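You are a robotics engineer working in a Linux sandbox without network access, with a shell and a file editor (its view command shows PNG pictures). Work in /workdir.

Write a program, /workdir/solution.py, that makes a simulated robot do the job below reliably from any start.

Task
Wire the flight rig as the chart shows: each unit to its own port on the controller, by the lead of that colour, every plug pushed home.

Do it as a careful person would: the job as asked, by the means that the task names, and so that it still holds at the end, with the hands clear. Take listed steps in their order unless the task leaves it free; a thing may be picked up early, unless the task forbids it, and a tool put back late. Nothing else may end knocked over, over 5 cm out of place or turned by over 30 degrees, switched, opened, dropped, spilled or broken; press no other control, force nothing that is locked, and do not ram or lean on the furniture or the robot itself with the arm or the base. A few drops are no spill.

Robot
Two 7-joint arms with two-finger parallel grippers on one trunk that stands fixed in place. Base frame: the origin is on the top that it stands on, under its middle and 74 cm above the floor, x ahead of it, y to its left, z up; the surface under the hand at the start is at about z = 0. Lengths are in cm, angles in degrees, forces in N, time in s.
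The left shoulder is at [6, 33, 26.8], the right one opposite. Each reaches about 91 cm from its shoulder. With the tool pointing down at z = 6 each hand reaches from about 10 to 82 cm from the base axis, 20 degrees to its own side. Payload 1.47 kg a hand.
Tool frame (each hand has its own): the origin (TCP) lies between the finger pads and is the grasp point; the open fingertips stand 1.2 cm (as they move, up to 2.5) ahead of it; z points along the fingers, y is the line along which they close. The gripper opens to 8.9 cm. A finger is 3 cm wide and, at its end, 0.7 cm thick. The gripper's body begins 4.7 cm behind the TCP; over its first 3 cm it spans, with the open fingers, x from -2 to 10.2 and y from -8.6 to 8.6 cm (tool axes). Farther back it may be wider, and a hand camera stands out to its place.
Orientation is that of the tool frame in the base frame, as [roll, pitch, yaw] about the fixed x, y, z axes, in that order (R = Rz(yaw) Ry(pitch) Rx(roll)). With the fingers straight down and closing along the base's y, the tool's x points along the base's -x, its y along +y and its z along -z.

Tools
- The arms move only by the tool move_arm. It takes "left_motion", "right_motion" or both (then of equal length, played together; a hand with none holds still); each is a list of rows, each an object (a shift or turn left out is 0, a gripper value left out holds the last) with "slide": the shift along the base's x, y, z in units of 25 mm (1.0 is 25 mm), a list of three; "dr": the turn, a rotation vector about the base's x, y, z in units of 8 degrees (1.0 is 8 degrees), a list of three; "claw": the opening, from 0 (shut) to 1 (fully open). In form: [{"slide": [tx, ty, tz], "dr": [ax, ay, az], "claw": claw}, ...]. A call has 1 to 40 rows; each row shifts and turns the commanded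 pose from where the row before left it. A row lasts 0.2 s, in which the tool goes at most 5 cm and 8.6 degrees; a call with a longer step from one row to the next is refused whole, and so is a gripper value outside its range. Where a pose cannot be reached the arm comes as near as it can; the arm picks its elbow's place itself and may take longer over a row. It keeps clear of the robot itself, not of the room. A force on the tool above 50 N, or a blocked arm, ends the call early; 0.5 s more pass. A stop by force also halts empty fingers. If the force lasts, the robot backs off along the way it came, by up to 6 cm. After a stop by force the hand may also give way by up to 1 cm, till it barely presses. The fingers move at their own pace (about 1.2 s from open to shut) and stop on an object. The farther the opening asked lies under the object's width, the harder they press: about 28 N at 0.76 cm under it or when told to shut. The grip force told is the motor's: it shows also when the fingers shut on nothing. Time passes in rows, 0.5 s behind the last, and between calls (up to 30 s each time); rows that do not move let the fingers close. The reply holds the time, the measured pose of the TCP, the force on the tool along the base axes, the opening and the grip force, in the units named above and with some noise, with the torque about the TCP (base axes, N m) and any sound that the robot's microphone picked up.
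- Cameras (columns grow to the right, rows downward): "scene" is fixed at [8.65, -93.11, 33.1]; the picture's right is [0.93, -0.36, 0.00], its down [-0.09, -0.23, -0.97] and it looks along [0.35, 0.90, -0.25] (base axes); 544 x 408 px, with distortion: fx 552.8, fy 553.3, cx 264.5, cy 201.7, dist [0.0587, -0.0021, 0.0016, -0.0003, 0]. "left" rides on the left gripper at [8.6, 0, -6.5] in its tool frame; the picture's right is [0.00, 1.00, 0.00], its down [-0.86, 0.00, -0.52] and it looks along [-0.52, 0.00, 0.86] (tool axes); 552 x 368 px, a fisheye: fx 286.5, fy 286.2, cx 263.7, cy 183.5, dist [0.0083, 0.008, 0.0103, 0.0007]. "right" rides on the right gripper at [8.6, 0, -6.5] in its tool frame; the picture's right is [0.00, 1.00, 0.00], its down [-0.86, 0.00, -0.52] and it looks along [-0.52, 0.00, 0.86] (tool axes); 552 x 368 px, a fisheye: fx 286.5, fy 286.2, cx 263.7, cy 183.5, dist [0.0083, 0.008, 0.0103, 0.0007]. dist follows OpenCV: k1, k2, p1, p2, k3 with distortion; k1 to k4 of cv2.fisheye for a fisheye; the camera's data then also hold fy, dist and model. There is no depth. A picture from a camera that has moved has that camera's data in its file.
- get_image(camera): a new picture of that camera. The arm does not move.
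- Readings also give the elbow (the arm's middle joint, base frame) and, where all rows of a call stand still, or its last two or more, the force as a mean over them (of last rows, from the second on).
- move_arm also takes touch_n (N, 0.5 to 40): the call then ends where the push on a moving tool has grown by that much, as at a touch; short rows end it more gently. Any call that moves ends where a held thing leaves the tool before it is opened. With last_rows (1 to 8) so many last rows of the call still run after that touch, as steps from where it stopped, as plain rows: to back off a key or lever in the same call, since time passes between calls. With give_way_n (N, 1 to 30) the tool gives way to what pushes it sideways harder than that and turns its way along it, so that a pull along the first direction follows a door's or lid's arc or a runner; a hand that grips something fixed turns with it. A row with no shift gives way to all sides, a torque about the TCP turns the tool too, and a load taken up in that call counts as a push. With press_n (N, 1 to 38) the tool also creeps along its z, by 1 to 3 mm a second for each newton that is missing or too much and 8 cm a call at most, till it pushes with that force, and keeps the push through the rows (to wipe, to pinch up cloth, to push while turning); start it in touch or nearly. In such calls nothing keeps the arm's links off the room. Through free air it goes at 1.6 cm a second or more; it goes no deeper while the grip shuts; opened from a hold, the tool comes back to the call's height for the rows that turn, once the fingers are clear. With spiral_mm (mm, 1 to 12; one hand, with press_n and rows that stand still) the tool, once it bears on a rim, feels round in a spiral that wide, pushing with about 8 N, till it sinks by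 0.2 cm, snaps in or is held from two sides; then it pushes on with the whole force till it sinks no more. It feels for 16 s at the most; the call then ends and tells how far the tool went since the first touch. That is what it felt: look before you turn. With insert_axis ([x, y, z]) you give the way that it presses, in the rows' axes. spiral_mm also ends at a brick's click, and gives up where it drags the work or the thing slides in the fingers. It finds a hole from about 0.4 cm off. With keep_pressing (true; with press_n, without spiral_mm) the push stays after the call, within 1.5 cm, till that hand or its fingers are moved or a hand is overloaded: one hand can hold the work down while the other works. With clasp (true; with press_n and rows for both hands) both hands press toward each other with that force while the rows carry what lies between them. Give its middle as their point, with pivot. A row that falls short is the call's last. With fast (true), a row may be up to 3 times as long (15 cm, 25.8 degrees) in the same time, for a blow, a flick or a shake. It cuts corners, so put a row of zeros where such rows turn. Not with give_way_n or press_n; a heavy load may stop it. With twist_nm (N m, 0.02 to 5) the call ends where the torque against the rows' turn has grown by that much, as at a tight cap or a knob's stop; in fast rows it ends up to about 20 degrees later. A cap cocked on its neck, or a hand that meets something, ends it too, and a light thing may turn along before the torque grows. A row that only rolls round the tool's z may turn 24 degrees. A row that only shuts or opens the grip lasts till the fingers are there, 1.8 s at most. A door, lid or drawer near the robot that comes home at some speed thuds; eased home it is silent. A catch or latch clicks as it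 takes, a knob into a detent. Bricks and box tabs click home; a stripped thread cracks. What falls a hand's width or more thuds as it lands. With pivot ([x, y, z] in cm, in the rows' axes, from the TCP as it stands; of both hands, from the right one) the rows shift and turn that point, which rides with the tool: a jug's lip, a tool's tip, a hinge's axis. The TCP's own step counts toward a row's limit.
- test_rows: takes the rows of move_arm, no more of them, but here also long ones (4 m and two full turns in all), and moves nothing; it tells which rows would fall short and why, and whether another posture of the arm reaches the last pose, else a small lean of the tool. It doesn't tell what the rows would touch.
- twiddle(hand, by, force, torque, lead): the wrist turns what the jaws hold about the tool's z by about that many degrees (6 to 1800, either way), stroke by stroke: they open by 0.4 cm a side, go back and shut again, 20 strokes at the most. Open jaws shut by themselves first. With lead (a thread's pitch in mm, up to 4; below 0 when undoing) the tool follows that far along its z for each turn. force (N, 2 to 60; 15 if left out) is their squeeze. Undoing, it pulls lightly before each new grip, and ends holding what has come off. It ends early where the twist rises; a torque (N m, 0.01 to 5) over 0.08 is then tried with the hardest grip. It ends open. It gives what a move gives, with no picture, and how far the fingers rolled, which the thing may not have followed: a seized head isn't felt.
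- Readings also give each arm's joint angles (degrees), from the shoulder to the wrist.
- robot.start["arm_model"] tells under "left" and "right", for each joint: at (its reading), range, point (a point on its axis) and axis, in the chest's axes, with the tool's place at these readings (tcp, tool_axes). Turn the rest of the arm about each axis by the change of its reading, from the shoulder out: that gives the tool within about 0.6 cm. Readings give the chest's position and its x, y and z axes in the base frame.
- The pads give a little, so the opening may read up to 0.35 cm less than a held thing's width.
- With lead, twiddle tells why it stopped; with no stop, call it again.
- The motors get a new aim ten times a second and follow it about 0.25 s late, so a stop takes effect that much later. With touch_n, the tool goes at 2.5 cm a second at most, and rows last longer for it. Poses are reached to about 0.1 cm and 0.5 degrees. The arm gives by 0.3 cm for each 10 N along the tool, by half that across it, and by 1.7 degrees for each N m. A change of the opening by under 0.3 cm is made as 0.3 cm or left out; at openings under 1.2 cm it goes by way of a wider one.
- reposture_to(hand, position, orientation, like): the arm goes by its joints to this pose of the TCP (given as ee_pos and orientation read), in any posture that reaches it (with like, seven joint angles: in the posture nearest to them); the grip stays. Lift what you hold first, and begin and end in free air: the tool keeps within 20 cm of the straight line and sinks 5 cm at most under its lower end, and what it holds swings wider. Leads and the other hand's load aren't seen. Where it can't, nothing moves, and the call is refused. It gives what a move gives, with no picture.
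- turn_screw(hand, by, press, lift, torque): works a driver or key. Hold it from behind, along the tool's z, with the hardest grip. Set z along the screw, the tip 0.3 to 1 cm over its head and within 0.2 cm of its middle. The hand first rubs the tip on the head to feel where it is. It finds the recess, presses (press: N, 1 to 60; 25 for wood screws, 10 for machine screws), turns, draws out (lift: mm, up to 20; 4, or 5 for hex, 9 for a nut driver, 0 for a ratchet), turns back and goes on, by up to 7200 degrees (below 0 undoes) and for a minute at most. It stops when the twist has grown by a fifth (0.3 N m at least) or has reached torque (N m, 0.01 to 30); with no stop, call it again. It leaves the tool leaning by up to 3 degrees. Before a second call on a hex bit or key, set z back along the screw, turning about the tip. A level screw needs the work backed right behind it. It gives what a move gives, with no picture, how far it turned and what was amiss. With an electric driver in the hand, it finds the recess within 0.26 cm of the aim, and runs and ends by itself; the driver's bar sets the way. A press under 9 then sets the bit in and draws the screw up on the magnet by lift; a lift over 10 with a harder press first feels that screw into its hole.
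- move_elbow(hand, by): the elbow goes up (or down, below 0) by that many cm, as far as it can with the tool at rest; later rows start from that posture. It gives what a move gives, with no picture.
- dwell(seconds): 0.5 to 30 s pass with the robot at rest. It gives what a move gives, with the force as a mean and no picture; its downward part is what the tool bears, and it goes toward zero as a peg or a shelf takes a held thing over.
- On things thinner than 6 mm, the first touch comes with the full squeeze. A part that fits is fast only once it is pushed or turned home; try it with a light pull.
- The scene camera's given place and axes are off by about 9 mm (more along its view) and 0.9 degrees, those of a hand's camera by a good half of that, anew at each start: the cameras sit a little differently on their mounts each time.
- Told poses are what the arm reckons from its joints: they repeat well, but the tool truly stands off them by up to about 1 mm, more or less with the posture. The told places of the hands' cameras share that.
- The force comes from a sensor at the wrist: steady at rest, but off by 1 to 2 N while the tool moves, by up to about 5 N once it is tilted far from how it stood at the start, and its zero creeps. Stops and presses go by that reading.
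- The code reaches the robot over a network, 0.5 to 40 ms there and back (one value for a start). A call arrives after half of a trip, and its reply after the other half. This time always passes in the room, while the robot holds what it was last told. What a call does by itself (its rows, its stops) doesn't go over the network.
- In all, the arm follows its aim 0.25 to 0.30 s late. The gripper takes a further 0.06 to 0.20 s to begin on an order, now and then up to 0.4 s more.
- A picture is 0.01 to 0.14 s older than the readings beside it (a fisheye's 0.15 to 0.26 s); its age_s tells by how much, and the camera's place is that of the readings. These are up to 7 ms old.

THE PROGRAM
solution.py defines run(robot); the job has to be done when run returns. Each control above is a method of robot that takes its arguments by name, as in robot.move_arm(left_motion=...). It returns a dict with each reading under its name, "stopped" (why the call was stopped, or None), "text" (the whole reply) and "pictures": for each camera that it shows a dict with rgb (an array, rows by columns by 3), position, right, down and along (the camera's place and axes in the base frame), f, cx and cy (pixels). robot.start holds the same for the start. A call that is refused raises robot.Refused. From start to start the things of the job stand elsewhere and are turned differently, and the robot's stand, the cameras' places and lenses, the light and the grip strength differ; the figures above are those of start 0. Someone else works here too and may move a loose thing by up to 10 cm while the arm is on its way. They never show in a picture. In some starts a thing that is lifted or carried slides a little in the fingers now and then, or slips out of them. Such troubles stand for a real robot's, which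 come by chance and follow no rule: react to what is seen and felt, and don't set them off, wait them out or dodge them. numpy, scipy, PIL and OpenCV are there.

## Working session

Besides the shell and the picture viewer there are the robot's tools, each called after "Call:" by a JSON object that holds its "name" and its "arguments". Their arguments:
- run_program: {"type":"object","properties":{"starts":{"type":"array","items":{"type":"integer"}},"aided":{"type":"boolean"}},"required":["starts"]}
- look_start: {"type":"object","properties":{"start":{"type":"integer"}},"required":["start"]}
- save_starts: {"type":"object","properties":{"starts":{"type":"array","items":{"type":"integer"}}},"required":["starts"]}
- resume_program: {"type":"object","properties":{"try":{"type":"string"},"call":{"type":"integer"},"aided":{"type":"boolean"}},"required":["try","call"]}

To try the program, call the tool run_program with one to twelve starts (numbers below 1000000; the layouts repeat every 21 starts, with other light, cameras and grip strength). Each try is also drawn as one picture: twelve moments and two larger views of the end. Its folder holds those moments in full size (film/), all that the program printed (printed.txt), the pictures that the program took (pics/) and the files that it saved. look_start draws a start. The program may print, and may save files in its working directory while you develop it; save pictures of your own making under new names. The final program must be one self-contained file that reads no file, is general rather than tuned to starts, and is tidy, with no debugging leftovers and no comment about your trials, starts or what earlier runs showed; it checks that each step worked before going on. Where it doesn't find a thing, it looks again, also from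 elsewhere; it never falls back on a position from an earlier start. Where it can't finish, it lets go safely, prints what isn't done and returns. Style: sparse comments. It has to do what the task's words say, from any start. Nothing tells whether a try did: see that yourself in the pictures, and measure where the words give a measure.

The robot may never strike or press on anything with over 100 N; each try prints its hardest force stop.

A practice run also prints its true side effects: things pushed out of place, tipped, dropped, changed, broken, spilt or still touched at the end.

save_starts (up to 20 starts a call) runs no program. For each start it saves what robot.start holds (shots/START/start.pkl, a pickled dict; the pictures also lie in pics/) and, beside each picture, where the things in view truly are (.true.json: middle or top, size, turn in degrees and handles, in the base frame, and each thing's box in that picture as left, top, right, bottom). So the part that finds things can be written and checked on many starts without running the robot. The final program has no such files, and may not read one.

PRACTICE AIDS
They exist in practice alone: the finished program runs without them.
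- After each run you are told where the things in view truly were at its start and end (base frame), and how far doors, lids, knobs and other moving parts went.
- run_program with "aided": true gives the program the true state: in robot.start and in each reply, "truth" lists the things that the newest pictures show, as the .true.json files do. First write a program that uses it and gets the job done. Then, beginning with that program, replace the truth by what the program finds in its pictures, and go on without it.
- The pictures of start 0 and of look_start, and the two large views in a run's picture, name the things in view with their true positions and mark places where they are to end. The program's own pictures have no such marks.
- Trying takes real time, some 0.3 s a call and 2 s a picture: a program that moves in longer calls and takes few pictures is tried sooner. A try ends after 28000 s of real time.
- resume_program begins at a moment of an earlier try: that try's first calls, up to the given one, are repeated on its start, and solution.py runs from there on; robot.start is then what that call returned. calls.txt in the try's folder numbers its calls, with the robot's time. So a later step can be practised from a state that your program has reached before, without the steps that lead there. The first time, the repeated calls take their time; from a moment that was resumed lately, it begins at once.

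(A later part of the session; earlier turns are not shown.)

```bash
cd /workdir && ls && wc -l src/*.py && cat src/a_head.py src/b_view.py src/c_rig.py
```

```text
cv.py
cv2_.py
dev.py
e1.py
e2.py
e3.py
e4.py
e5.py
e6.py
explib.py
geo.py
harness.py
kin.py
mk.sh
mont.py
pics
pv.py
runs
shots
solution.py
src
src_v1
src_v2
start0
t1.py
t10.py
t11.py
t12.py
t13.py
t14.py
t2.py
t3.py
t4.py
t5.py
t6.py
t7.py
t8.py
t9.py
tr.py
tv.sh
v
   82 src/a_head.py
   76 src/b_view.py
  177 src/c_rig.py
  160 src/d_plug.py
  219 src/e_cords.py
   80 src/e_order.py
  115 src/f_hand.py
  377 src/g_job.py
 1286 total
"""Wires the flight rig: finds the sockets and the plugs with the hand cameras and pushes each plug home.

Lengths are in cm, angles in degrees, forces in N.
"""
from collections import Counter, namedtuple
from functools import cached_property, lru_cache

import cv2
import numpy as np
from scipy import ndimage
from scipy.optimize import least_squares
from scipy.spatial.transform import Rotation

UP = np.array([0.0, 0.0, 1.0])
TOOL_DOWN = np.diag([-1.0, 1.0, -1.0])
CAMERA_AT = np.array([8.6, 0.0, -6.5])
FULL_OPENING = 8.9
FINGERTIPS = 2.54  # ahead of the TCP, with the fingers nearly shut
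GRIP_BACK = 1.9  # from the front of a plug's body to the TCP
TRAVEL_HEIGHT, CARRY_HEIGHT, HOVER_HEIGHT = 12.0, 8.8, 8.3
NEAREST = 20.0  # the least x at which the hands have room to work
# Wrist over, elbow a little inward: the last joint stays mid-range and the elbow keeps off the walls.
POSTURE = [118.0, 25.0, -127.0, 127.0, -158.0, -71.0, -16.0]

HUES = {"red": -1.0, "orange": 24.0, "yellow": 50.0, "green": 135.0, "blue": 222.0}

Kind = namedtuple("Kind", "round width height tip tip_width tip_height")
BARREL = Kind(True, 1.3, 1.3, 0.9, 0.55, 0.55)
JACK = Kind(True, 1.3, 1.3, 1.4, 0.35, 0.35)
FLAT = Kind(False, 1.7, 1.1, 0.9, 1.2, 0.45)
BLOCK = Kind(False, 1.6, 1.3, 1.3, 1.17, 0.8)
BODY = 2.8
RELIEF = 0.9
RELIEF_RADIUS = 0.31
CORD_RADIUS = 0.19
CORD_LENGTH = 38.5

# Sockets from left to right: name, row of the chart, kind, rough offset from the controller's middle.
Socket = namedtuple("Socket", "name row kind offset")
SOCKETS = [
    Socket("battery", 0, BARREL, 25.35), Socket("receiver", 1, JACK, 15.3),
    Socket("POWER", 0, BARREL, 7.6), Socket("RADIO", 1, JACK, 3.8), Socket("AIR", 2, FLAT, 0.0),
    Socket("AIL", 3, BLOCK, -3.8), Socket("ELEV", 4, BLOCK, -7.6),
    Socket("airspeed", 2, FLAT, -14.7), Socket("aileron", 3, BLOCK, -23.2), Socket("elevator", 4, BLOCK, -31.7),
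]
SOCKET_HEIGHT = 4.5
BOARD_TOP, BOARD_LIP, BOARD_END, UNIT_TOP = 1.2, 0.4, 5.7, 7.5
CHART_DEPTH = 13.0
SEATED_WITHIN = 0.25
MOST_ROUNDS = 45


class Setback(Exception):
    """A step that didn't work."""


def heading(yaw):
    return np.array([np.cos(np.radians(yaw)), np.sin(np.radians(yaw)), 0.0])


def frame(yaw=0.0, pitch=0.0, roll=0.0):
    """Axes ahead, left and up; a positive pitch raises the first."""
    return Rotation.from_euler("ZYX", [yaw, -pitch, roll], degrees=True).as_matrix()


def tool(yaw=0.0, tilt=0.0, roll=0.0):
    return frame(yaw, tilt, roll) @ TOOL_DOWN


def wrap(angle):
    return (angle + 180.0) % 360.0 - 180.0


def bearing(direction):
    return np.degrees(np.arctan2(direction[1], direction[0]))


def level(point, z):
    """The point at another height."""
    return np.array([point[0], point[1], z], float)


class View:
    """A fisheye picture; mount is the correction (shift, turn) of its camera, in the camera's axes."""

    def __init__(self, picture, mount):
        self.rgb = picture["rgb"]
        self.mount = mount
        self.focal = np.array([picture["f"], picture["fy"]], float)
        self.centre = np.array([picture["cx"], picture["cy"]], float)
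        self.dist = np.array(picture["dist"], float)
        self.told_at = np.array(picture["position"], float)
        u, _, vt = np.linalg.svd(np.array([picture["right"], picture["down"], picture["along"]], float).T)
        self.told_axes = u @ vt

    def pose(self, mount=None):
        mount = self.mount if mount is None else mount
        return self.told_at + self.told_axes @ mount[:3], self.told_axes @ Rotation.from_rotvec(mount[3:]).as_matrix()

    def _stretch(self, angle):
        k, a = self.dist, angle * angle
        return 1 + a * (k[0] + a * (k[1] + a * (k[2] + a * k[3])))

    def project(self, points, mount=None):
        at, axes = self.pose(mount)
        q = (np.asarray(points) - at) @ axes
        r = np.hypot(q[..., 0], q[..., 1]) + 1e-9
        angle = np.arctan2(r, q[..., 2])
        return q[..., :2] * (angle * self._stretch(angle) / r)[..., None] * self.focal + self.centre

    def rays(self, pixels):
        xy = (np.asarray(pixels, float) - self.centre) / self.focal
        r = np.linalg.norm(xy, axis=-1) + 1e-9
        angle = r
        for _ in range(8):
            angle = r / self._stretch(angle)
        return np.concatenate([xy * (np.sin(angle) / r)[..., None], np.cos(angle)[..., None]], -1) @ self.pose()[1].T

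    def on_level(self, pixels, z):
        at, rays = self.pose()[0], self.rays(pixels)
        return at + rays * ((z - at[2]) / np.minimum(rays[..., 2], -1e-3))[..., None]

    def shows(self, pixels, margin=2):
        h, w = self.rgb.shape[:2]
        u, v = pixels[..., 0], pixels[..., 1]
        return (u >= margin) & (u <= w - 1 - margin) & (v >= margin) & (v <= h - 1 - margin)

    def sample(self, image, points):
        pixels = self.project(points).astype(np.float32)
        return cv2.remap(image, pixels[..., 0], pixels[..., 1], cv2.INTER_LINEAR), self.shows(pixels)

    @cached_property
    def cover(self):
        """For each lead's colour, the share of every pixel that it covers."""
        rgb = cv2.GaussianBlur(self.rgb.astype(np.float32), (0, 0), 0.6)
        upper = rgb[:len(rgb) // 2:3, ::3].reshape(-1, 3)
        light = upper.max(axis=1)
        table = np.median(upper[(np.ptp(upper, axis=1) < 0.45 * light) & (light >= np.percentile(light, 30))], axis=0)
        hue, saturation, value = cv2.split(cv2.cvtColor(rgb / table, cv2.COLOR_RGB2HSV))
        off = np.abs(wrap(hue - np.array(list(HUES.values()), np.float32)[:, None, None]))
        vivid = (saturation > 0.42) & (saturation * value > 0.07) & (off.min(axis=0) < 25)
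        vivid = cv2.morphologyEx(vivid.astype(np.uint8), cv2.MORPH_OPEN, np.ones((2, 2), np.uint8)) > 0
        nearest, window, cover = off.argmin(axis=0), np.ones((5, 5), np.uint8), {}
        for n, colour in enumerate(HUES):
            core = vivid & (nearest == n)
            tint = saturation * value * np.cos(np.radians(np.minimum(off[n], 90))) * (core | ~vivid)
            high, low = cv2.dilate(tint * core, window), cv2.erode(tint, window)
            share = np.clip((tint - low) / np.maximum(high - low, 0.03), 0, 1) * (high > 0)
            cover[colour] = np.maximum(share, cv2.erode(core.astype(np.uint8), window[:3, :3])).astype(np.float32)
        return cover


def grid(origin, across, down, half_width, half_height, step):
    a = np.arange(-round(half_width / step), round(half_width / step) + 1) * step
    b = np.arange(-round(half_height / step), round(half_height / step) + 1) * step
    return origin + a[None, :, None] * across + b[:, None, None] * down


class Rig:
    """The row of sockets: its middle, the way the plugs go in, and each socket's offset along the row."""

    def __init__(self, middle, yaw, offsets=None):
        self.middle, self.yaw = np.array(middle, float), float(yaw)
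        self.offsets = np.array([s.offset for s in SOCKETS]) if offsets is None else np.array(offsets)
        self.axes = frame(self.yaw)
        self.ahead, self.left = self.axes[:, 0], self.axes[:, 1]
        self.sockets = self.middle + self.offsets[:, None] * self.left

    def local(self, points):
        """Depth behind the faces, offset along the row, and height above the table."""
        return (np.asarray(points) - self.middle * [1, 1, 0]) @ self.axes

    def place(self, depth, offset, height):
        return self.middle * [1, 1, 0] + self.axes @ [depth, offset, height]

    def holds(self, points, margin=0.0):
        """Whether points lie in the board or in the row of units on it."""
        depth, offset, height = np.moveaxis(self.local(points), -1, 0)
        along = (offset > self.offsets[-1] - BOARD_END - margin) & (offset < self.offsets[0] + BOARD_END + margin)
        return along & np.where(height < BOARD_TOP + margin, depth > -BOARD_LIP - margin,
                                (depth > -margin) & (height < UNIT_TOP + margin))

    def hides(self, view):
        """The pixels that show the rig, or what stands behind it, rather than the table."""
        rows, cols = view.rgb.shape[:2]
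        pixels = np.mgrid[1:cols:3, 1:rows:3].T
        table, at = view.on_level(pixels, 0.0), view.pose()[0]
        hidden = self.local(table)[..., 0] > 11
        for z in np.arange(0.6, UNIT_TOP, 0.55):
            hidden |= self.holds(table + (at - table) * z / at[2])
        return np.kron(hidden, np.ones((3, 3), bool))[:rows, :cols]

    def edges(self):
        """Points along the top edges of the board and of the units."""
        right, left = self.offsets[-1] - BOARD_END, self.offsets[0] + BOARD_END
        points = []
        for front, height in ((-BOARD_LIP, BOARD_TOP), (0.0, UNIT_TOP), (2.0, 2 * UNIT_TOP)):
            points += [(front, offset, height) for offset in np.arange(right, left, 0.4)]
            points += [(depth, end, height) for depth in np.arange(front, 12, 0.4) for end in (right, left)]
        return self.place(0, 0, 0) + np.array(points) @ self.axes.T


def dark_spots(view, points, step):
    """Dark patches that stand alone on an even ground, in the plane sampled by points: (pixel, width, height)."""
    value, seen = view.sample(view.rgb.max(axis=2).astype(np.float32), points)
    value = cv2.GaussianBlur(value, (0, 0), 0.04 / step)
    size = 2 * int(0.65 / step) + 1
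    ground = cv2.morphologyEx(value, cv2.MORPH_CLOSE, np.ones((size, size), np.uint8))
    labels, _ = ndimage.label(value < 0.7 * ground)
    near, far, spots = int(round(0.2 / step)), int(round(0.42 / step)), []
    for n, (rows, cols) in enumerate(ndimage.find_objects(labels), 1):
        r0, r1, c0, c1 = rows.start - far, rows.stop + far, cols.start - far, cols.stop + far
        width, height = (cols.stop - cols.start) * step, (rows.stop - rows.start) * step
        if min(r0, c0) < 0 or r1 > value.shape[0] or c1 > value.shape[1] or not seen[r0:r1, c0:c1].all():
            continue
        if not (0.2 < width < 2.2 and 0.2 < height < 1.6):
            continue
        patch, inside = value[r0:r1, c0:c1], labels[r0:r1, c0:c1] == n
        distance = ndimage.distance_transform_edt(~inside)
        ring = patch[(distance > near) & (distance <= far)]
        low, face = np.percentile(ring, [2, 50])
        dark = np.percentile(patch[inside], 30)
        if dark > 0.72 * face or face - low > 0.4 * (face - dark) or inside.sum() * step ** 2 < 0.6 * width * height:
            continue
        weight = np.clip(((face - patch) / (face - dark) - 0.25) / 0.4, 0, 1) * (distance <= near)
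        where = np.indices(patch.shape).reshape(2, -1).T * step
        spread = np.sqrt(12 * np.diag(np.cov(where.T, aweights=weight.ravel())))
        centre = np.tensordot(weight, points[r0:r1, c0:c1], 2) / weight.sum()
        spots.append((view.project(centre), spread[1], spread[0]))
    return spots


def size_error(kind, width, height):
    shrink = 0.87 if kind.round else 1.0
    return max(abs(np.log(width / (shrink * (kind.tip_width + 0.12)))),
               abs(np.log(height / (shrink * (kind.tip_height + 0.12)))))


def find_rig(views):
    """The rough place of the row of sockets, from their pattern; None where it doesn't show."""
    places, misfit = [], []
    for view in views:
        at, axes = view.pose()
        ahead = heading(bearing(axes[:, 2]))
        origin = at * [1, 1, 0] + 22 * ahead + SOCKET_HEIGHT * UP
        for pixel, width, height in dark_spots(view, grid(origin, np.cross(ahead, UP), -UP, 34, 9, 0.05), 0.05):
            place = view.on_level(pixel, SOCKET_HEIGHT)
            scale = (place - at) @ ahead / 22
            places.append(place)
            misfit.append([size_error(s.kind, width * scale, height * scale) for s in SOCKETS])
    if len(places) < 6:
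        return None
    places, alike = np.array(places), np.exp(-(np.array(misfit) / 0.4) ** 2)
    offsets = np.array([s.offset for s in SOCKETS])
    best = (5.0, None)
    for yaw in np.arange(-30.0, 30.1, 1.0):
        local = places @ frame(yaw)
        middles = local[:, None, :2] - offsets[None, :, None] * [0, 1]
        for guess in middles[alike > 0.3]:
            weight = alike * np.exp(-0.5 * (((middles - guess) / [1.0, 0.9]) ** 2).sum(-1))
            score = weight.max(axis=0).sum()
            if score > best[0]:
                middle = np.tensordot(weight, middles, 2) / weight.sum()
                best = (score, Rig(frame(yaw) @ [*middle, SOCKET_HEIGHT], yaw))
    return best[1]


def spot_socket(view, rig, index, reach):
    """The pixel of a socket's middle, if it shows within reach of where it is expected."""
    place, kind = rig.sockets[index], SOCKETS[index].kind
    sight = place - view.pose()[0]
    distance = np.linalg.norm(sight)
    if distance > 32 or sight @ rig.ahead < 0.42 * distance or not view.shows(view.project(place)):
        return None
    found = []
    for pixel, width, height in dark_spots(view, grid(place, -rig.left, -UP, 1.4 + reach, 1.2 + reach, 0.03), 0.03):
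        ray = view.rays(pixel)
        miss = np.linalg.norm(ray * (sight @ rig.ahead) / (ray @ rig.ahead) - sight)
        if miss < reach and size_error(kind, width, height) < (0.45 if kind.round else 0.25):
            found.append((miss, pixel))
    return min(found, key=lambda f: f[0])[1] if found else None


def adjust(rig, mounts, sightings):
    """Fits the rig and the cameras' mounts (changed in place) to sightings (hand, view, sockets, pixels).

    Returns the rig and the misses in pixels.
    """
    hands = list(mounts)
    rough = np.array([s.offset for s in SOCKETS])

    def unpack(x):
        return Rig(x[:3], x[3], x[4:14]), dict(zip(hands, x[14:].reshape(-1, 6)))

    def misses(x):
        row, mount = unpack(x)
        return np.concatenate([view.project(row.sockets[which], mount[hand]) - pixels
                               for hand, view, which, pixels in sightings])

    def cost(x):
        prior = [(x[4:14] - rough) / 0.5, (x[14:].reshape(-1, 6) / ([0.6] * 3 + [0.015] * 3)).ravel()]
        return np.concatenate([misses(x).ravel() / 0.7, *prior])

    start = np.concatenate([rig.middle, [rig.yaw], rig.offsets, *mounts.values()])
    x = least_squares(cost, start, loss="soft_l1", x_scale="jac").x
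    rig, fitted = unpack(x)
    for hand in hands:
        mounts[hand][:] = fitted[hand]
    return rig, np.linalg.norm(misses(x), axis=1)


def sight_sockets(rig, views, reach):
    sightings = []
    for hand, view in views:
        pixels = {i: spot_socket(view, rig, i, reach) for i in range(len(SOCKETS))}
        which = [i for i, pixel in pixels.items() if pixel is not None]
        if which:
            sightings.append((hand, view, which, np.array([pixels[i] for i in which])))
    return sightings




def chart_colours(view, rig):
    """The colours of the chart's lines from top to bottom; None unless they all show, evenly spaced."""
    step, lines = 0.1, {}
    points = grid(rig.place(CHART_DEPTH, 0.0, 18.0), -rig.left, -UP, 9, 12, step)
    for colour, cover in view.cover.items():
        share, seen = view.sample(cover, points)
        length = ndimage.uniform_filter1d((share * seen).sum(axis=1) * step, 3)
        if length.max() < 4.0:
            return None
        lines[colour] = length.argmax() * step
    spacing = np.diff(sorted(lines.values()))
    return sorted(lines, key=lines.get) if spacing.min() > max(0.6 * spacing.max(), 1.5) else None
```

```bash
cd /workdir && cat src/d_plug.py t14.py
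```

```text
def ring(x, radius, count=16):
    angle = np.arange(count) * 2 * np.pi / count
    return np.stack([np.full(count, x), radius * np.cos(angle), radius * np.sin(angle)], -1)


class Plug:
    """A plug: the middle of its body's front face, and its axes ahead, left and up."""

    def __init__(self, colour, kind, at, axes):
        self.colour, self.kind, self.at, self.axes = colour, kind, np.array(at, float), axes
        self.ahead = axes[:, 0]
        self.middle = self.at - BODY / 2 * self.ahead
        self.yaw = bearing(self.ahead)
        self.pitch = np.degrees(np.arcsin(np.clip(self.ahead[2], -1, 1)))
        self.snared = False

    def moved(self, change):
        """Shifted along its own axes, and turned about its middle by roll, pitch and yaw."""
        axes = self.axes @ frame(*change[:2:-1])
        return Plug(self.colour, self.kind, self.middle + self.axes @ change[:3] + BODY / 2 * axes[:, 0], axes)

    def carried(self, at, axes):
        """Taken from the frame with this origin and these axes into the one they are given in."""
        return Plug(self.colour, self.kind, at + axes @ self.at, axes @ self.axes)

    def within(self, at, axes):
        return self.carried(-axes.T @ at, axes.T)

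    def flat(self):
        """Laid flat on the table."""
        return Plug(self.colour, self.kind, level(self.at, self.kind.height / 2), frame(self.yaw))

    def bulk(self):
        """Points on the plug's top, from its front to the end of the strain relief."""
        half = self.kind.width / 2
        points = [(x, y, self.kind.height / 2 - CORD_RADIUS) for x in np.linspace(-BODY, 0, 8) for y in (-half, 0, half)]
        return self.at + np.array(points + [(-BODY - RELIEF, 0, 0)]) @ self.axes.T

    def stub(self):
        """The same with the stiff start of the cord."""
        return np.concatenate([self.bulk(), self.at - np.outer(BODY + RELIEF + np.arange(0.5, 2.1, 0.5), self.ahead)])

    def parts(self):
        """The corners of the body, the strain relief and the start of the cord."""
        kind, neck = self.kind, -BODY - RELIEF
        if kind.round:
            body = np.concatenate([ring(0, kind.width / 2), ring(-BODY, kind.width / 2)])
        else:
            body = np.array([[x, y * kind.width / 2, z * kind.height / 2]
                             for x in (0, -BODY) for y in (-1, 1) for z in (-1, 1)])
        relief = np.concatenate([ring(-BODY, RELIEF_RADIUS, 8), ring(neck, RELIEF_RADIUS, 8)])
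        cord = np.concatenate([ring(neck, CORD_RADIUS, 8), ring(neck - 1.2, CORD_RADIUS, 8)])
        return [self.at + part @ self.axes.T for part in (body, relief, cord)]

    def inset(self, view, pixels):
        """How far pixels lie inside the plug's outline."""
        inset = -np.inf
        for part in self.parts():
            corners = view.project(part)
            corners = corners[cv2.convexHull(corners.astype(np.float32), returnPoints=False)[:, 0]]
            edges = np.roll(corners, -1, axis=0) - corners
            inward = edges[:, ::-1] * [-1, 1] / (np.linalg.norm(edges, axis=1, keepdims=True) + 1e-9)
            inset = np.maximum(inset, (inward @ pixels.T - (inward * corners).sum(axis=1)[:, None]).min(axis=0))
        return inset


def patch_round(view, plug, margin):
    """The pixels on and near a plug that nothing of another colour hides, and its colour's cover of them."""
    at = view.pose()[0]
    reach = margin * view.focal[0] / np.linalg.norm(plug.middle - at)
    corners = view.project(np.concatenate(plug.parts()))
    limit = np.array(view.rgb.shape[1::-1])
    (u0, v0), (u1, v1) = np.clip([corners.min(axis=0) - reach, corners.max(axis=0) + reach], 0, limit).astype(int)
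    pixels = np.mgrid[u0:u1, v0:v1].reshape(2, -1).T
    if len(pixels):
        neck, end = view.project(plug.at - np.outer([BODY + RELIEF, BODY + RELIEF + 0.8], plug.ahead))
        pixels = pixels[(plug.inset(view, pixels) > -reach) & ((pixels - end) @ (neck - end) > 0)]
    cover = {colour: share[pixels[:, 1], pixels[:, 0]] for colour, share in view.cover.items()}
    own = cover.pop(plug.colour)
    free = sum(cover.values()) < np.maximum(own, 0.3)
    return pixels[free].astype(float), own[free]


def fit_plug(views, plug, leeway, margins=(0.7, 0.3)):
    """Fits a plug's outline to its colour in the views; leeway is the spread of each part of Plug.moved.

    Returns the plug and the overlap of the two, from 0 to 1.
    """
    leeway = np.array(leeway, float)
    basis = np.diag(leeway)[:, leeway > 0]
    x = np.zeros(basis.shape[1])
    for margin in margins:
        patches = [(view, *patch_round(view, plug.moved(basis @ x), margin)) for view in views]
        patches = [patch for patch in patches if len(patch[1]) > 30]
        if not patches:
            return plug, 0.0
        seen = np.concatenate([cover for _, _, cover in patches])

        def drawn(x):
            guess = plug.moved(basis @ x)
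            return np.concatenate([np.clip(0.5 + guess.inset(view, pixels) / 2.4, 0, 1) for view, pixels, _ in patches])

        x = least_squares(lambda x: np.concatenate([drawn(x) - seen, 0.5 * x]), x,
                          jac=lambda x: slopes(drawn, x), max_nfev=14, xtol=1e-3, ftol=1e-4).x
    outline = drawn(x)
    return plug.moved(basis @ x), np.minimum(outline, seen).sum() / max(np.maximum(outline, seen).sum(), 1.0)


def slopes(drawn, x, step=0.01):
    here = drawn(x)
    return np.concatenate([np.stack([(drawn(x + step * e) - here) / step for e in np.eye(len(x))], -1),
                           0.5 * np.eye(len(x))])


def spot_plugs(view, rig, kinds, known=()):
    """The plugs of these colours that lie on the table in a view, other than the known ones."""
    step, at = 0.1, view.pose()[0]
    points = grid(np.array([at[0] + 8, at[1], 0.7]), np.array([0, 1.0, 0]), np.array([1.0, 0, 0]), 30, 22, step)
    shown, plugs = ~rig.hides(view), []
    coloured = view.sample(sum(view.cover.values()), points)[0] > 0.3
    for colour, kind in kinds.items():
        cover, seen = view.sample(view.cover[colour] * shown, points)
        own = ((cover > 0.5) & seen).astype(np.uint8)
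        crossed = cv2.morphologyEx(own, cv2.MORPH_CLOSE, np.ones((9, 9), np.uint8)) & coloured
        thickness = cv2.distanceTransform(own | crossed, cv2.DIST_L2, 5) * step
        labels, count = ndimage.label(thickness > 0.47)
        for n in range(1, count + 1):
            middle = np.average(points[labels == n], axis=0, weights=thickness[labels == n] - 0.45)
            middle[2] = kind.height / 2
            pixel = view.project(middle)
            if not view.shows(pixel, 14) or any(p.colour == colour and p.inset(view, pixel[None])[0] > -2 for p in known):
                continue
            plug, overlap = settle_plug(view, colour, kind, middle)
            if overlap > 0.62 and all(np.linalg.norm(plug.middle - other.middle) > 1.0 for other in plugs):
                plug.snared = snared(view, plug)
                plugs.append(plug)
    return plugs


def snared(view, plug):
    """Whether its own cord seems to lie across a plug."""
    left = plug.axes[:, 1]
    strips = [grid(plug.middle + 0.3 * plug.ahead + side * (plug.kind.width / 2 + 0.9) * left, plug.ahead, left, 2.3, 0.3, 0.1)
              for side in (-1, 1)]
    return all(view.sample(view.cover[plug.colour], strip)[0].mean() > 0.04 for strip in strips)


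def settle_plug(view, colour, kind, middle):
    """The best fit of a plug that lies flat about this place, whichever way it points."""
    guesses = [Plug(colour, kind, middle + BODY / 2 * heading(yaw), frame(yaw)) for yaw in range(0, 360, 15)]
    scores = []
    for guess in guesses:
        pixels, cover = patch_round(view, guess, 0.25)
        inside = guess.inset(view, pixels) > 0
        scores.append((cover * inside).sum() / max(np.maximum(cover, inside).sum(), 1.0))
    best = int(np.argmax(scores))
    fits = [fit_plug([view], guesses[n], [1, 1, 0, 0, 0, 20]) for n in (best, (best + 12) % 24)]
    return max(fits, key=lambda fit: fit[1])
from cv import *
for run in sorted(glob.glob('runs/013_*'))+['runs/012_start1']:
    D=load(run.split('/')[1]); out=[]
    for n in range(19 if '012' in run else 20,27):
        out+=[(n,p.colour,p.middle[:2].round()) for p in spot_plugs(D['views'][n],D['R'],KINDS) if p.snared]
    print(run,out)
```

```bash
cd /workdir && cat src/e_cords.py src/e_order.py
```

```text
def locate_cords(views, rig, plugs, centre, reach=13.0, step=0.2):
    """For each colour, points along the cords near centre, from where the views agree; the plugs are left out."""
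    heights = np.arange(-0.6, 7.1, step)
    ground = grid(level(centre, 0), np.array([0, 1.0, 0]), np.array([1.0, 0, 0]), reach, reach, step)
    points = (ground + heights[:, None, None, None] * UP).astype(np.float32)
    total, count, empty = 0.0, 0, False
    for view in views:
        layers = [cv2.GaussianBlur(share, (0, 0), 1.2) for share in view.cover.values()]
        unknown = rig.hides(view).astype(np.float32)
        for plug in plugs:
            outline = [cv2.convexHull(np.rint(view.project(plug.parts()[0])).astype(np.int32))]
            body = cv2.dilate(cv2.fillPoly(np.zeros_like(unknown), outline, 1), np.ones((5, 5), np.uint8)) > 0
            own = layers[list(HUES).index(plug.colour)]
            unknown[body & (sum(layers) - own < 0.2)] = 1
            own[body] = 0
        sampled, seen = view.sample(np.dstack(layers + [unknown]), points.reshape(-1, ground.shape[1], 3))
        seen &= sampled[..., -1] < 0.5
        cover = sampled[..., :-1] * seen[..., None]
        total, count = total + cover, count + (cover > 0.3)
        empty = empty | (seen & (cover.sum(axis=-1) < 0.3))
    scores = (total * (count >= 2) * ~empty[..., None]).reshape(*points.shape[:3], -1)
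    cords = {}
    for colour, score in zip(HUES, np.moveaxis(scores, -1, 0).copy()):
        likely = score > 1.1
        score[likely] *= best_along_rays(views, points[likely], score[likely] - 0.06 * points[likely][:, 2])
        best = score.max(axis=0)
        labels, _ = ndimage.label(cv2.dilate((best > 1.1).astype(np.uint8), np.ones((3, 3), np.uint8)))
        kept = (best > 1.1) & (np.bincount(labels.ravel(), (best > 1.1).ravel())[labels] >= 16)
        weight = np.maximum(score - 0.85 * best, 0)[:, kept]
        cords[colour] = ground[kept] + np.maximum(heights @ weight / weight.sum(axis=0), CORD_RADIUS)[:, None] * UP
    return cords


def best_along_rays(views, points, merit):
    """Which points best explain their pixel in at least two views; the others are chance crossings of rays."""
    wins = np.zeros(len(points), int)
    for view in views:
        pixels = np.rint(view.project(points)).astype(int)
        shown = view.shows(pixels)
        where = tuple(pixels[shown].T[::-1])
        best = np.zeros(view.rgb.shape[:2])
        np.maximum.at(best, where, merit[shown])
        wins[shown] += merit[shown] > best[where] - 0.15
    return wins >= 2


def follow_cord(plug, points, length=12.0, step=0.5):
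    """The course of a plug's own cord, from the strain relief on."""
    course, way = [plug.at - (BODY + RELIEF) * plug.ahead], -heading(plug.yaw)
    while len(course) * step < length:
        offsets = points - course[-1]
        distance = np.linalg.norm(offsets[:, :2], axis=1)
        onward = (offsets @ way > 0.8 * distance * np.linalg.norm(way)) & (np.abs(offsets[:, 2]) < 0.3 + distance)
        for reach in (0.9, 1.6, 2.4):
            near = onward & (distance > reach - 0.5) & (distance < reach)
            if near.sum() >= 2:
                break
        else:
            break
        shift = offsets[near].mean(axis=0)
        way = 0.5 * way + 0.5 * heading(bearing(shift))
        course.append(course[-1] + shift * step / np.linalg.norm(shift[:2]))
    return np.array(course)


# A plug, the course of its cord, points on other cords (which give way) and on solids (which don't).
Scene = namedtuple("Scene", "plug course cords solids")


class Grip(namedtuple("Grip", "at yaw opening")):
    """A pose of the hand with its fingers straight down: the TCP's place, the heading and the opening."""

    @property
    def tips(self):
        return self.at[2] - FINGERTIPS

    def shifted(self, shift):
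        return self._replace(at=self.at + shift)

    def following(self, old, new):
        """The same pose on a plug that is now seen elsewhere."""
        turn = new.yaw - old.yaw
        return Grip(new.at + frame(turn) @ (self.at - old.at), self.yaw + turn, self.opening)

    def clearance(self, points):
        """The least gap between the hand, with the space that its fingers close over, and any of the points."""
        x, y, z = ((points - self.at) @ frame(self.yaw)).T
        rise = z + CORD_RADIUS + FINGERTIPS
        half_width = self.opening / 2 + np.interp(rise, [1.5, 1.9, 4.0, 4.6, 6.0, 7.2], [0.8, 1.6, 1.7, 2.2, 3.7, 4.2])
        front = np.interp(rise, [1.5, 1.9, 6.0, 7.2, 10.0], [1.2, 1.5, 1.5, 2.0, 4.5])
        back = np.where(rise > 6.6, 10.5, front)
        gap = np.maximum(np.maximum(x - front, -x - back), np.abs(y) - half_width)
        return gap[rise > 0].min(initial=9.0)

    def footroom(self, cords):
        """The same for the fingertips alone; cords on the table don't count where the tips stay above them."""
        if self.tips > 2 * CORD_RADIUS:
            cords = cords[cords[:, 2] > max(self.tips - 0.4, 0.7)]
        x, y, _ = ((cords - self.at) @ frame(self.yaw)).T
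        return np.maximum(np.abs(x) - 1.2, np.abs(y) - self.opening / 2 - 0.7).min(initial=9.0)


def body_grip(plug, back=GRIP_BACK, lift=0.12, slack=1.0):
    """A grasp of a plug's body, with the fingertips this far above its underside."""
    at = plug.at - back * plug.ahead + (FINGERTIPS + lift - plug.kind.height / 2) * UP
    return Grip(at, plug.yaw, plug.kind.width + slack)


def entries(grip, top, slides=()):
    """Poses (with their costs) to come down at and to push cords aside from, on the way to a grip.

    The shut fingers come in sideways at the height top, or the open ones slide in astride the plug.
    """
    ahead, left, _ = frame(grip.yaw).T
    yield 0.0, grip
    for offset in np.arange(-2.5, 2.6, 0.5):
        yield 0.5 + 0.2 * abs(offset), Grip(level(grip.at, top + FINGERTIPS) + offset * left, grip.yaw, 0.0)
    for sense in slides:
        for distance in np.arange(1.0, 3.1, 0.5):
            yield 0.5 + 0.2 * distance, grip.shifted(sense * distance * ahead)


def best_entry(grip, top, cords, solids, slides=(), least_room=0.1):
    """The safest way to a grip and its cost; None where every way lacks room."""
    ways = []
    for cost, entry in entries(grip, top, slides):
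        room = entry.footroom(cords)
        if not entry.opening:
            room = min(room, grip.footroom(cords[cords[:, 2] < top + 0.1]))
        if room > least_room:
            clearance = min(pose.clearance(solids) for pose in (grip, entry))
            if clearance > 0.1:
                ways.append((cost - 2 * min(room, clearance, 0.5), entry))
    return min(ways, key=lambda way: way[0], default=None)


def plan_grasp(scene):
    """The entry and the grip for a hold that is firm enough to push the plug home, or None."""
    plug = scene.plug
    top = plug.middle[2] + plug.kind.height / 2 + 0.15 + BODY / 2 * abs(plug.ahead[2])
    astray = scene.course[np.abs((scene.course - plug.at) @ frame(plug.yaw)[:, 1]) > 0.6]
    cords = np.concatenate([scene.cords, astray])
    # A cord low before or behind the body would catch on it and take it along.
    x, y, z = ((scene.cords - plug.middle) @ plug.axes).T
    low = (np.abs(y) < plug.kind.width / 2) & (z < plug.kind.height / 2 + 0.4)
    slides = [sense for sense in (1, -1) if not (low & (sense * x > BODY / 2) & (sense * x < 5.5)).any()]
    ways = []
    for cost, back in ((0, 0), (0.1, 0.4), (0.2, -0.2), (0.35, 0.8)):
        for more, lift in ((0, 0.12), (0.5 if plug.kind.round else 0.3, 0.43)):
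            for extra, slack in ((0, 1.0), (0.15, 0.65)):
                grip = body_grip(plug, GRIP_BACK + back, lift, slack)
                way = best_entry(grip, top, cords, scene.solids, slides)
                if way:
                    ways.append((cost + more + extra + way[0], way[1], grip))
    return min(ways, key=lambda way: way[0])[1:] if ways else None


def withdrawal(scene, entry, grip):
    """How far a grasped plug has to be drawn back so as not to lift a cord with its front."""
    plug = scene.plug
    if (entry.at - grip.at) @ plug.ahead > 0.9:
        return 0.0
    x, y, z = ((scene.cords - plug.at) @ plug.axes).T
    over = (x > (grip.at - plug.at) @ plug.ahead - 1.2) & (x < plug.kind.tip + 0.4)
    over &= (np.abs(y) < plug.kind.width / 2 + 0.3) & (z > 0.1)
    return plug.kind.tip + 1.0 - x[over].min() if over.sum() > 2 else 0.0


def holds_on_lead(scene):
    """Grips for a tug, from the plug's body back along its cord: how far back, the grip and the top of what it takes."""
    plug, course = scene.plug, scene.course
    for back in (GRIP_BACK, 2.7, 3.4):
        yield 0.0, body_grip(plug, back, 0.12, 0.7), plug.middle[2] + 0.9
    for n in range(3, len(course) - 1):
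        near = course[n - 2:n + 3]
        at = level(course[n], FINGERTIPS + max(near[:, 2].min() - 1.2, 0.07))
        yield 0.5 * n, Grip(at, bearing(near[0] - near[-1]), 1.3), near[:, 2].max() + 0.45


def plan_tug(scene, rig, least):
    """For a plug that can't be grasped as it lies: an entry, a grip further back, and the shift that frees it."""
    plug, plans = scene.plug.flat(), []
    for back, grip, top in holds_on_lead(scene):
        way = best_entry(grip, top, scene.cords, scene.solids, least_room=-0.6)
        if way is None:
            continue
        taut = heading(bearing(grip.at - plug.at))
        for angle in range(-60, 61, 15):
            pull, swept = -heading(grip.yaw + angle), 0.0
            for distance in np.arange(1.0, least + 7.5):
                passing = Grip(grip.at + distance * pull + 0.5 * UP, grip.yaw, 0.4)
                swept += np.clip(-3 * passing.footroom(scene.cords), 0, 1)
                if passing.clearance(scene.solids) < 0.1 or swept > 3.5 or passing.at[0] < NEAREST - 3:
                    break
                shift = distance * (pull + min(back / 6, 1) * ((pull @ taut) * taut - pull))
                end = body_grip(plug, lift=0.43).shifted(shift)
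                cost = (way[0] + 0.05 * back + 0.6 * swept + 0.08 * distance + 0.01 * abs(angle)
                        + 0.7 * max(least - np.linalg.norm(shift), 0) + 0.5 * max(NEAREST - passing.at[0], 0)
                        - min(end.footroom(scene.cords), 1.5) - 2 * min(end.clearance(scene.solids), 0.8))
                plans.append((cost, way[1], grip, distance * pull))
    if not plans:
        raise Setback("no room to take hold of the %s lead" % plug.colour)
    return min(plans, key=lambda plan: plan[0])[1:]


def plan_spot(scene, rig, hazard, wanted):
    """A clear place to lay a plug down, at about the wanted shift; hazard rates a plug that lies there."""
    plug = scene.plug.flat()

    def cost(shift):
        spot = plug.carried(shift, np.eye(3))
        grip = body_grip(spot)
        return (2 * hazard(spot) - min(grip.footroom(scene.cords), 1.0) - 2 * min(grip.clearance(scene.solids), 1.0)
                + 0.1 * np.linalg.norm(shift - wanted) + max(NEAREST + 3 - grip.at[0], 0) + max(rig.local(spot.at)[0] + 5, 0))

    shifts = [np.array([x, y, 0]) for x in np.arange(-12, 9.1, 1.5) for y in np.arange(-9, 9.1, 1.5)]
    return plug.carried(min(shifts, key=cost), np.eye(3))


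# A loose plug, the number of its socket, the plug as it will sit there, and the lead's other plug if that is loose.
Move = namedtuple("Move", "plug index goal mate")


@lru_cache(maxsize=256)
def hanging_cord(first, second):
    """The likely course of a cord between two plugs."""
    start, end = (plug.at - (BODY + RELIEF) * plug.ahead for plug in (first, second))
    t = np.linspace(0, 1, 60)[:, None]
    for handle in np.arange(2.0, 30.0):
        course = ((1 - t) ** 3 * start + 3 * (1 - t) ** 2 * t * (start - handle * first.ahead)
                  + 3 * (1 - t) * t ** 2 * (end - handle * second.ahead) + t ** 3 * end)
        run = np.cumsum(np.linalg.norm(np.diff(course[:, :2], axis=0, prepend=course[:1, :2]), axis=1))
        if run[-1] > CORD_LENGTH:
            break
    borne = np.cos(np.pi / 2 * np.minimum([run, run[-1] - run], 14) / 14) ** 2
    course[:, 2] = [start[2], end[2]] @ borne
    return course


@lru_cache(maxsize=4096)
def hindrance(plug, lead):
    """How much a lead, given by its plugs, is likely to hinder a grasp; 1 stands for a cord that lies on the plug."""
    seated = [end for end in lead if end.at[2] > SOCKET_HEIGHT - 1]
    if any(body_grip(plug).clearance(end.stub()) < 0.4 for end in seated):
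        return 3.0
    if len(lead) < 2 or lead[0].colour == plug.colour:
        return 0.0
    cord = hanging_cord(*lead)
    x, y, _ = ((cord - plug.middle) @ frame(plug.yaw)).T
    near = np.clip(1.25 - np.hypot(np.maximum(np.abs(x) - 0.8, 0), y) / 2.8, 0, 1)
    return (near * np.interp(cord[:, 2], [1.8, 2.6], [1, 0.35])).max() * (1.0 if seated else 0.3)


def crosses(plug, goal, mate, margin=0.0):
    """Whether a plug would pass its mate, which puts a loop into the cord."""
    return mate is not None and np.sign(plug.at[1] - mate.at[1]) * (goal.at[1] - mate.at[1]) < margin


class Outlook:
    """The moves that are left, and how they will get in each other's way."""

    def __init__(self, moves, seated):
        self.moves, self.seated = moves, seated

    def trouble(self, plug, done):
        ends = self.seated + [move.goal if n in done else move.plug for n, move in enumerate(self.moves)]
        return sum(hindrance(plug, tuple(end for end in ends if end.colour == colour)) for colour in HUES)

    def order(self, reluctance):
        """The least troublesome order of the moves; reluctance is what each costs more as the first."""
        @lru_cache(maxsize=None)
        def rest(done):
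            gone, options = [self.moves[n].plug for n in done], []
            for n, move in enumerate(self.moves):
                if n not in done:
                    cost, order = rest(done | {n})
                    cost += self.trouble(move.plug, done) + (0.0 if done else reluctance[n])
                    if move.mate is not None and move.mate not in gone:
                        cost += 2.0 * crosses(move.plug, move.goal, move.mate)
                        cost += 0.04 * [self.moves[m].plug for m in order].index(move.mate)
                    elif move.mate is None:
                        cost += 0.04 * len(done)
                    options.append((cost, (n, *order)))
            return min(options, default=(0.0, ()))

        return rest(frozenset())[1]

    def endangered(self, order):
        """The later moves whose plugs the first one would bury."""
        return [n for turn, n in enumerate(order) if turn and self.trouble(self.moves[n].plug, ()) + 0.6
                < min(self.trouble(self.moves[n].plug, order[:1]), self.trouble(self.moves[n].plug, order[:turn]))]

    def hazard(self, order, n):
        """Rates other places for the plug of a move."""
        move, turn = self.moves[n], order.index(n)
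        return lambda spot: (self.trouble(spot, order[:turn]) + 0.5 * self.trouble(spot, order[:1] if turn else ())
                             + crosses(move.plug, spot, move.mate, 5.0))
```

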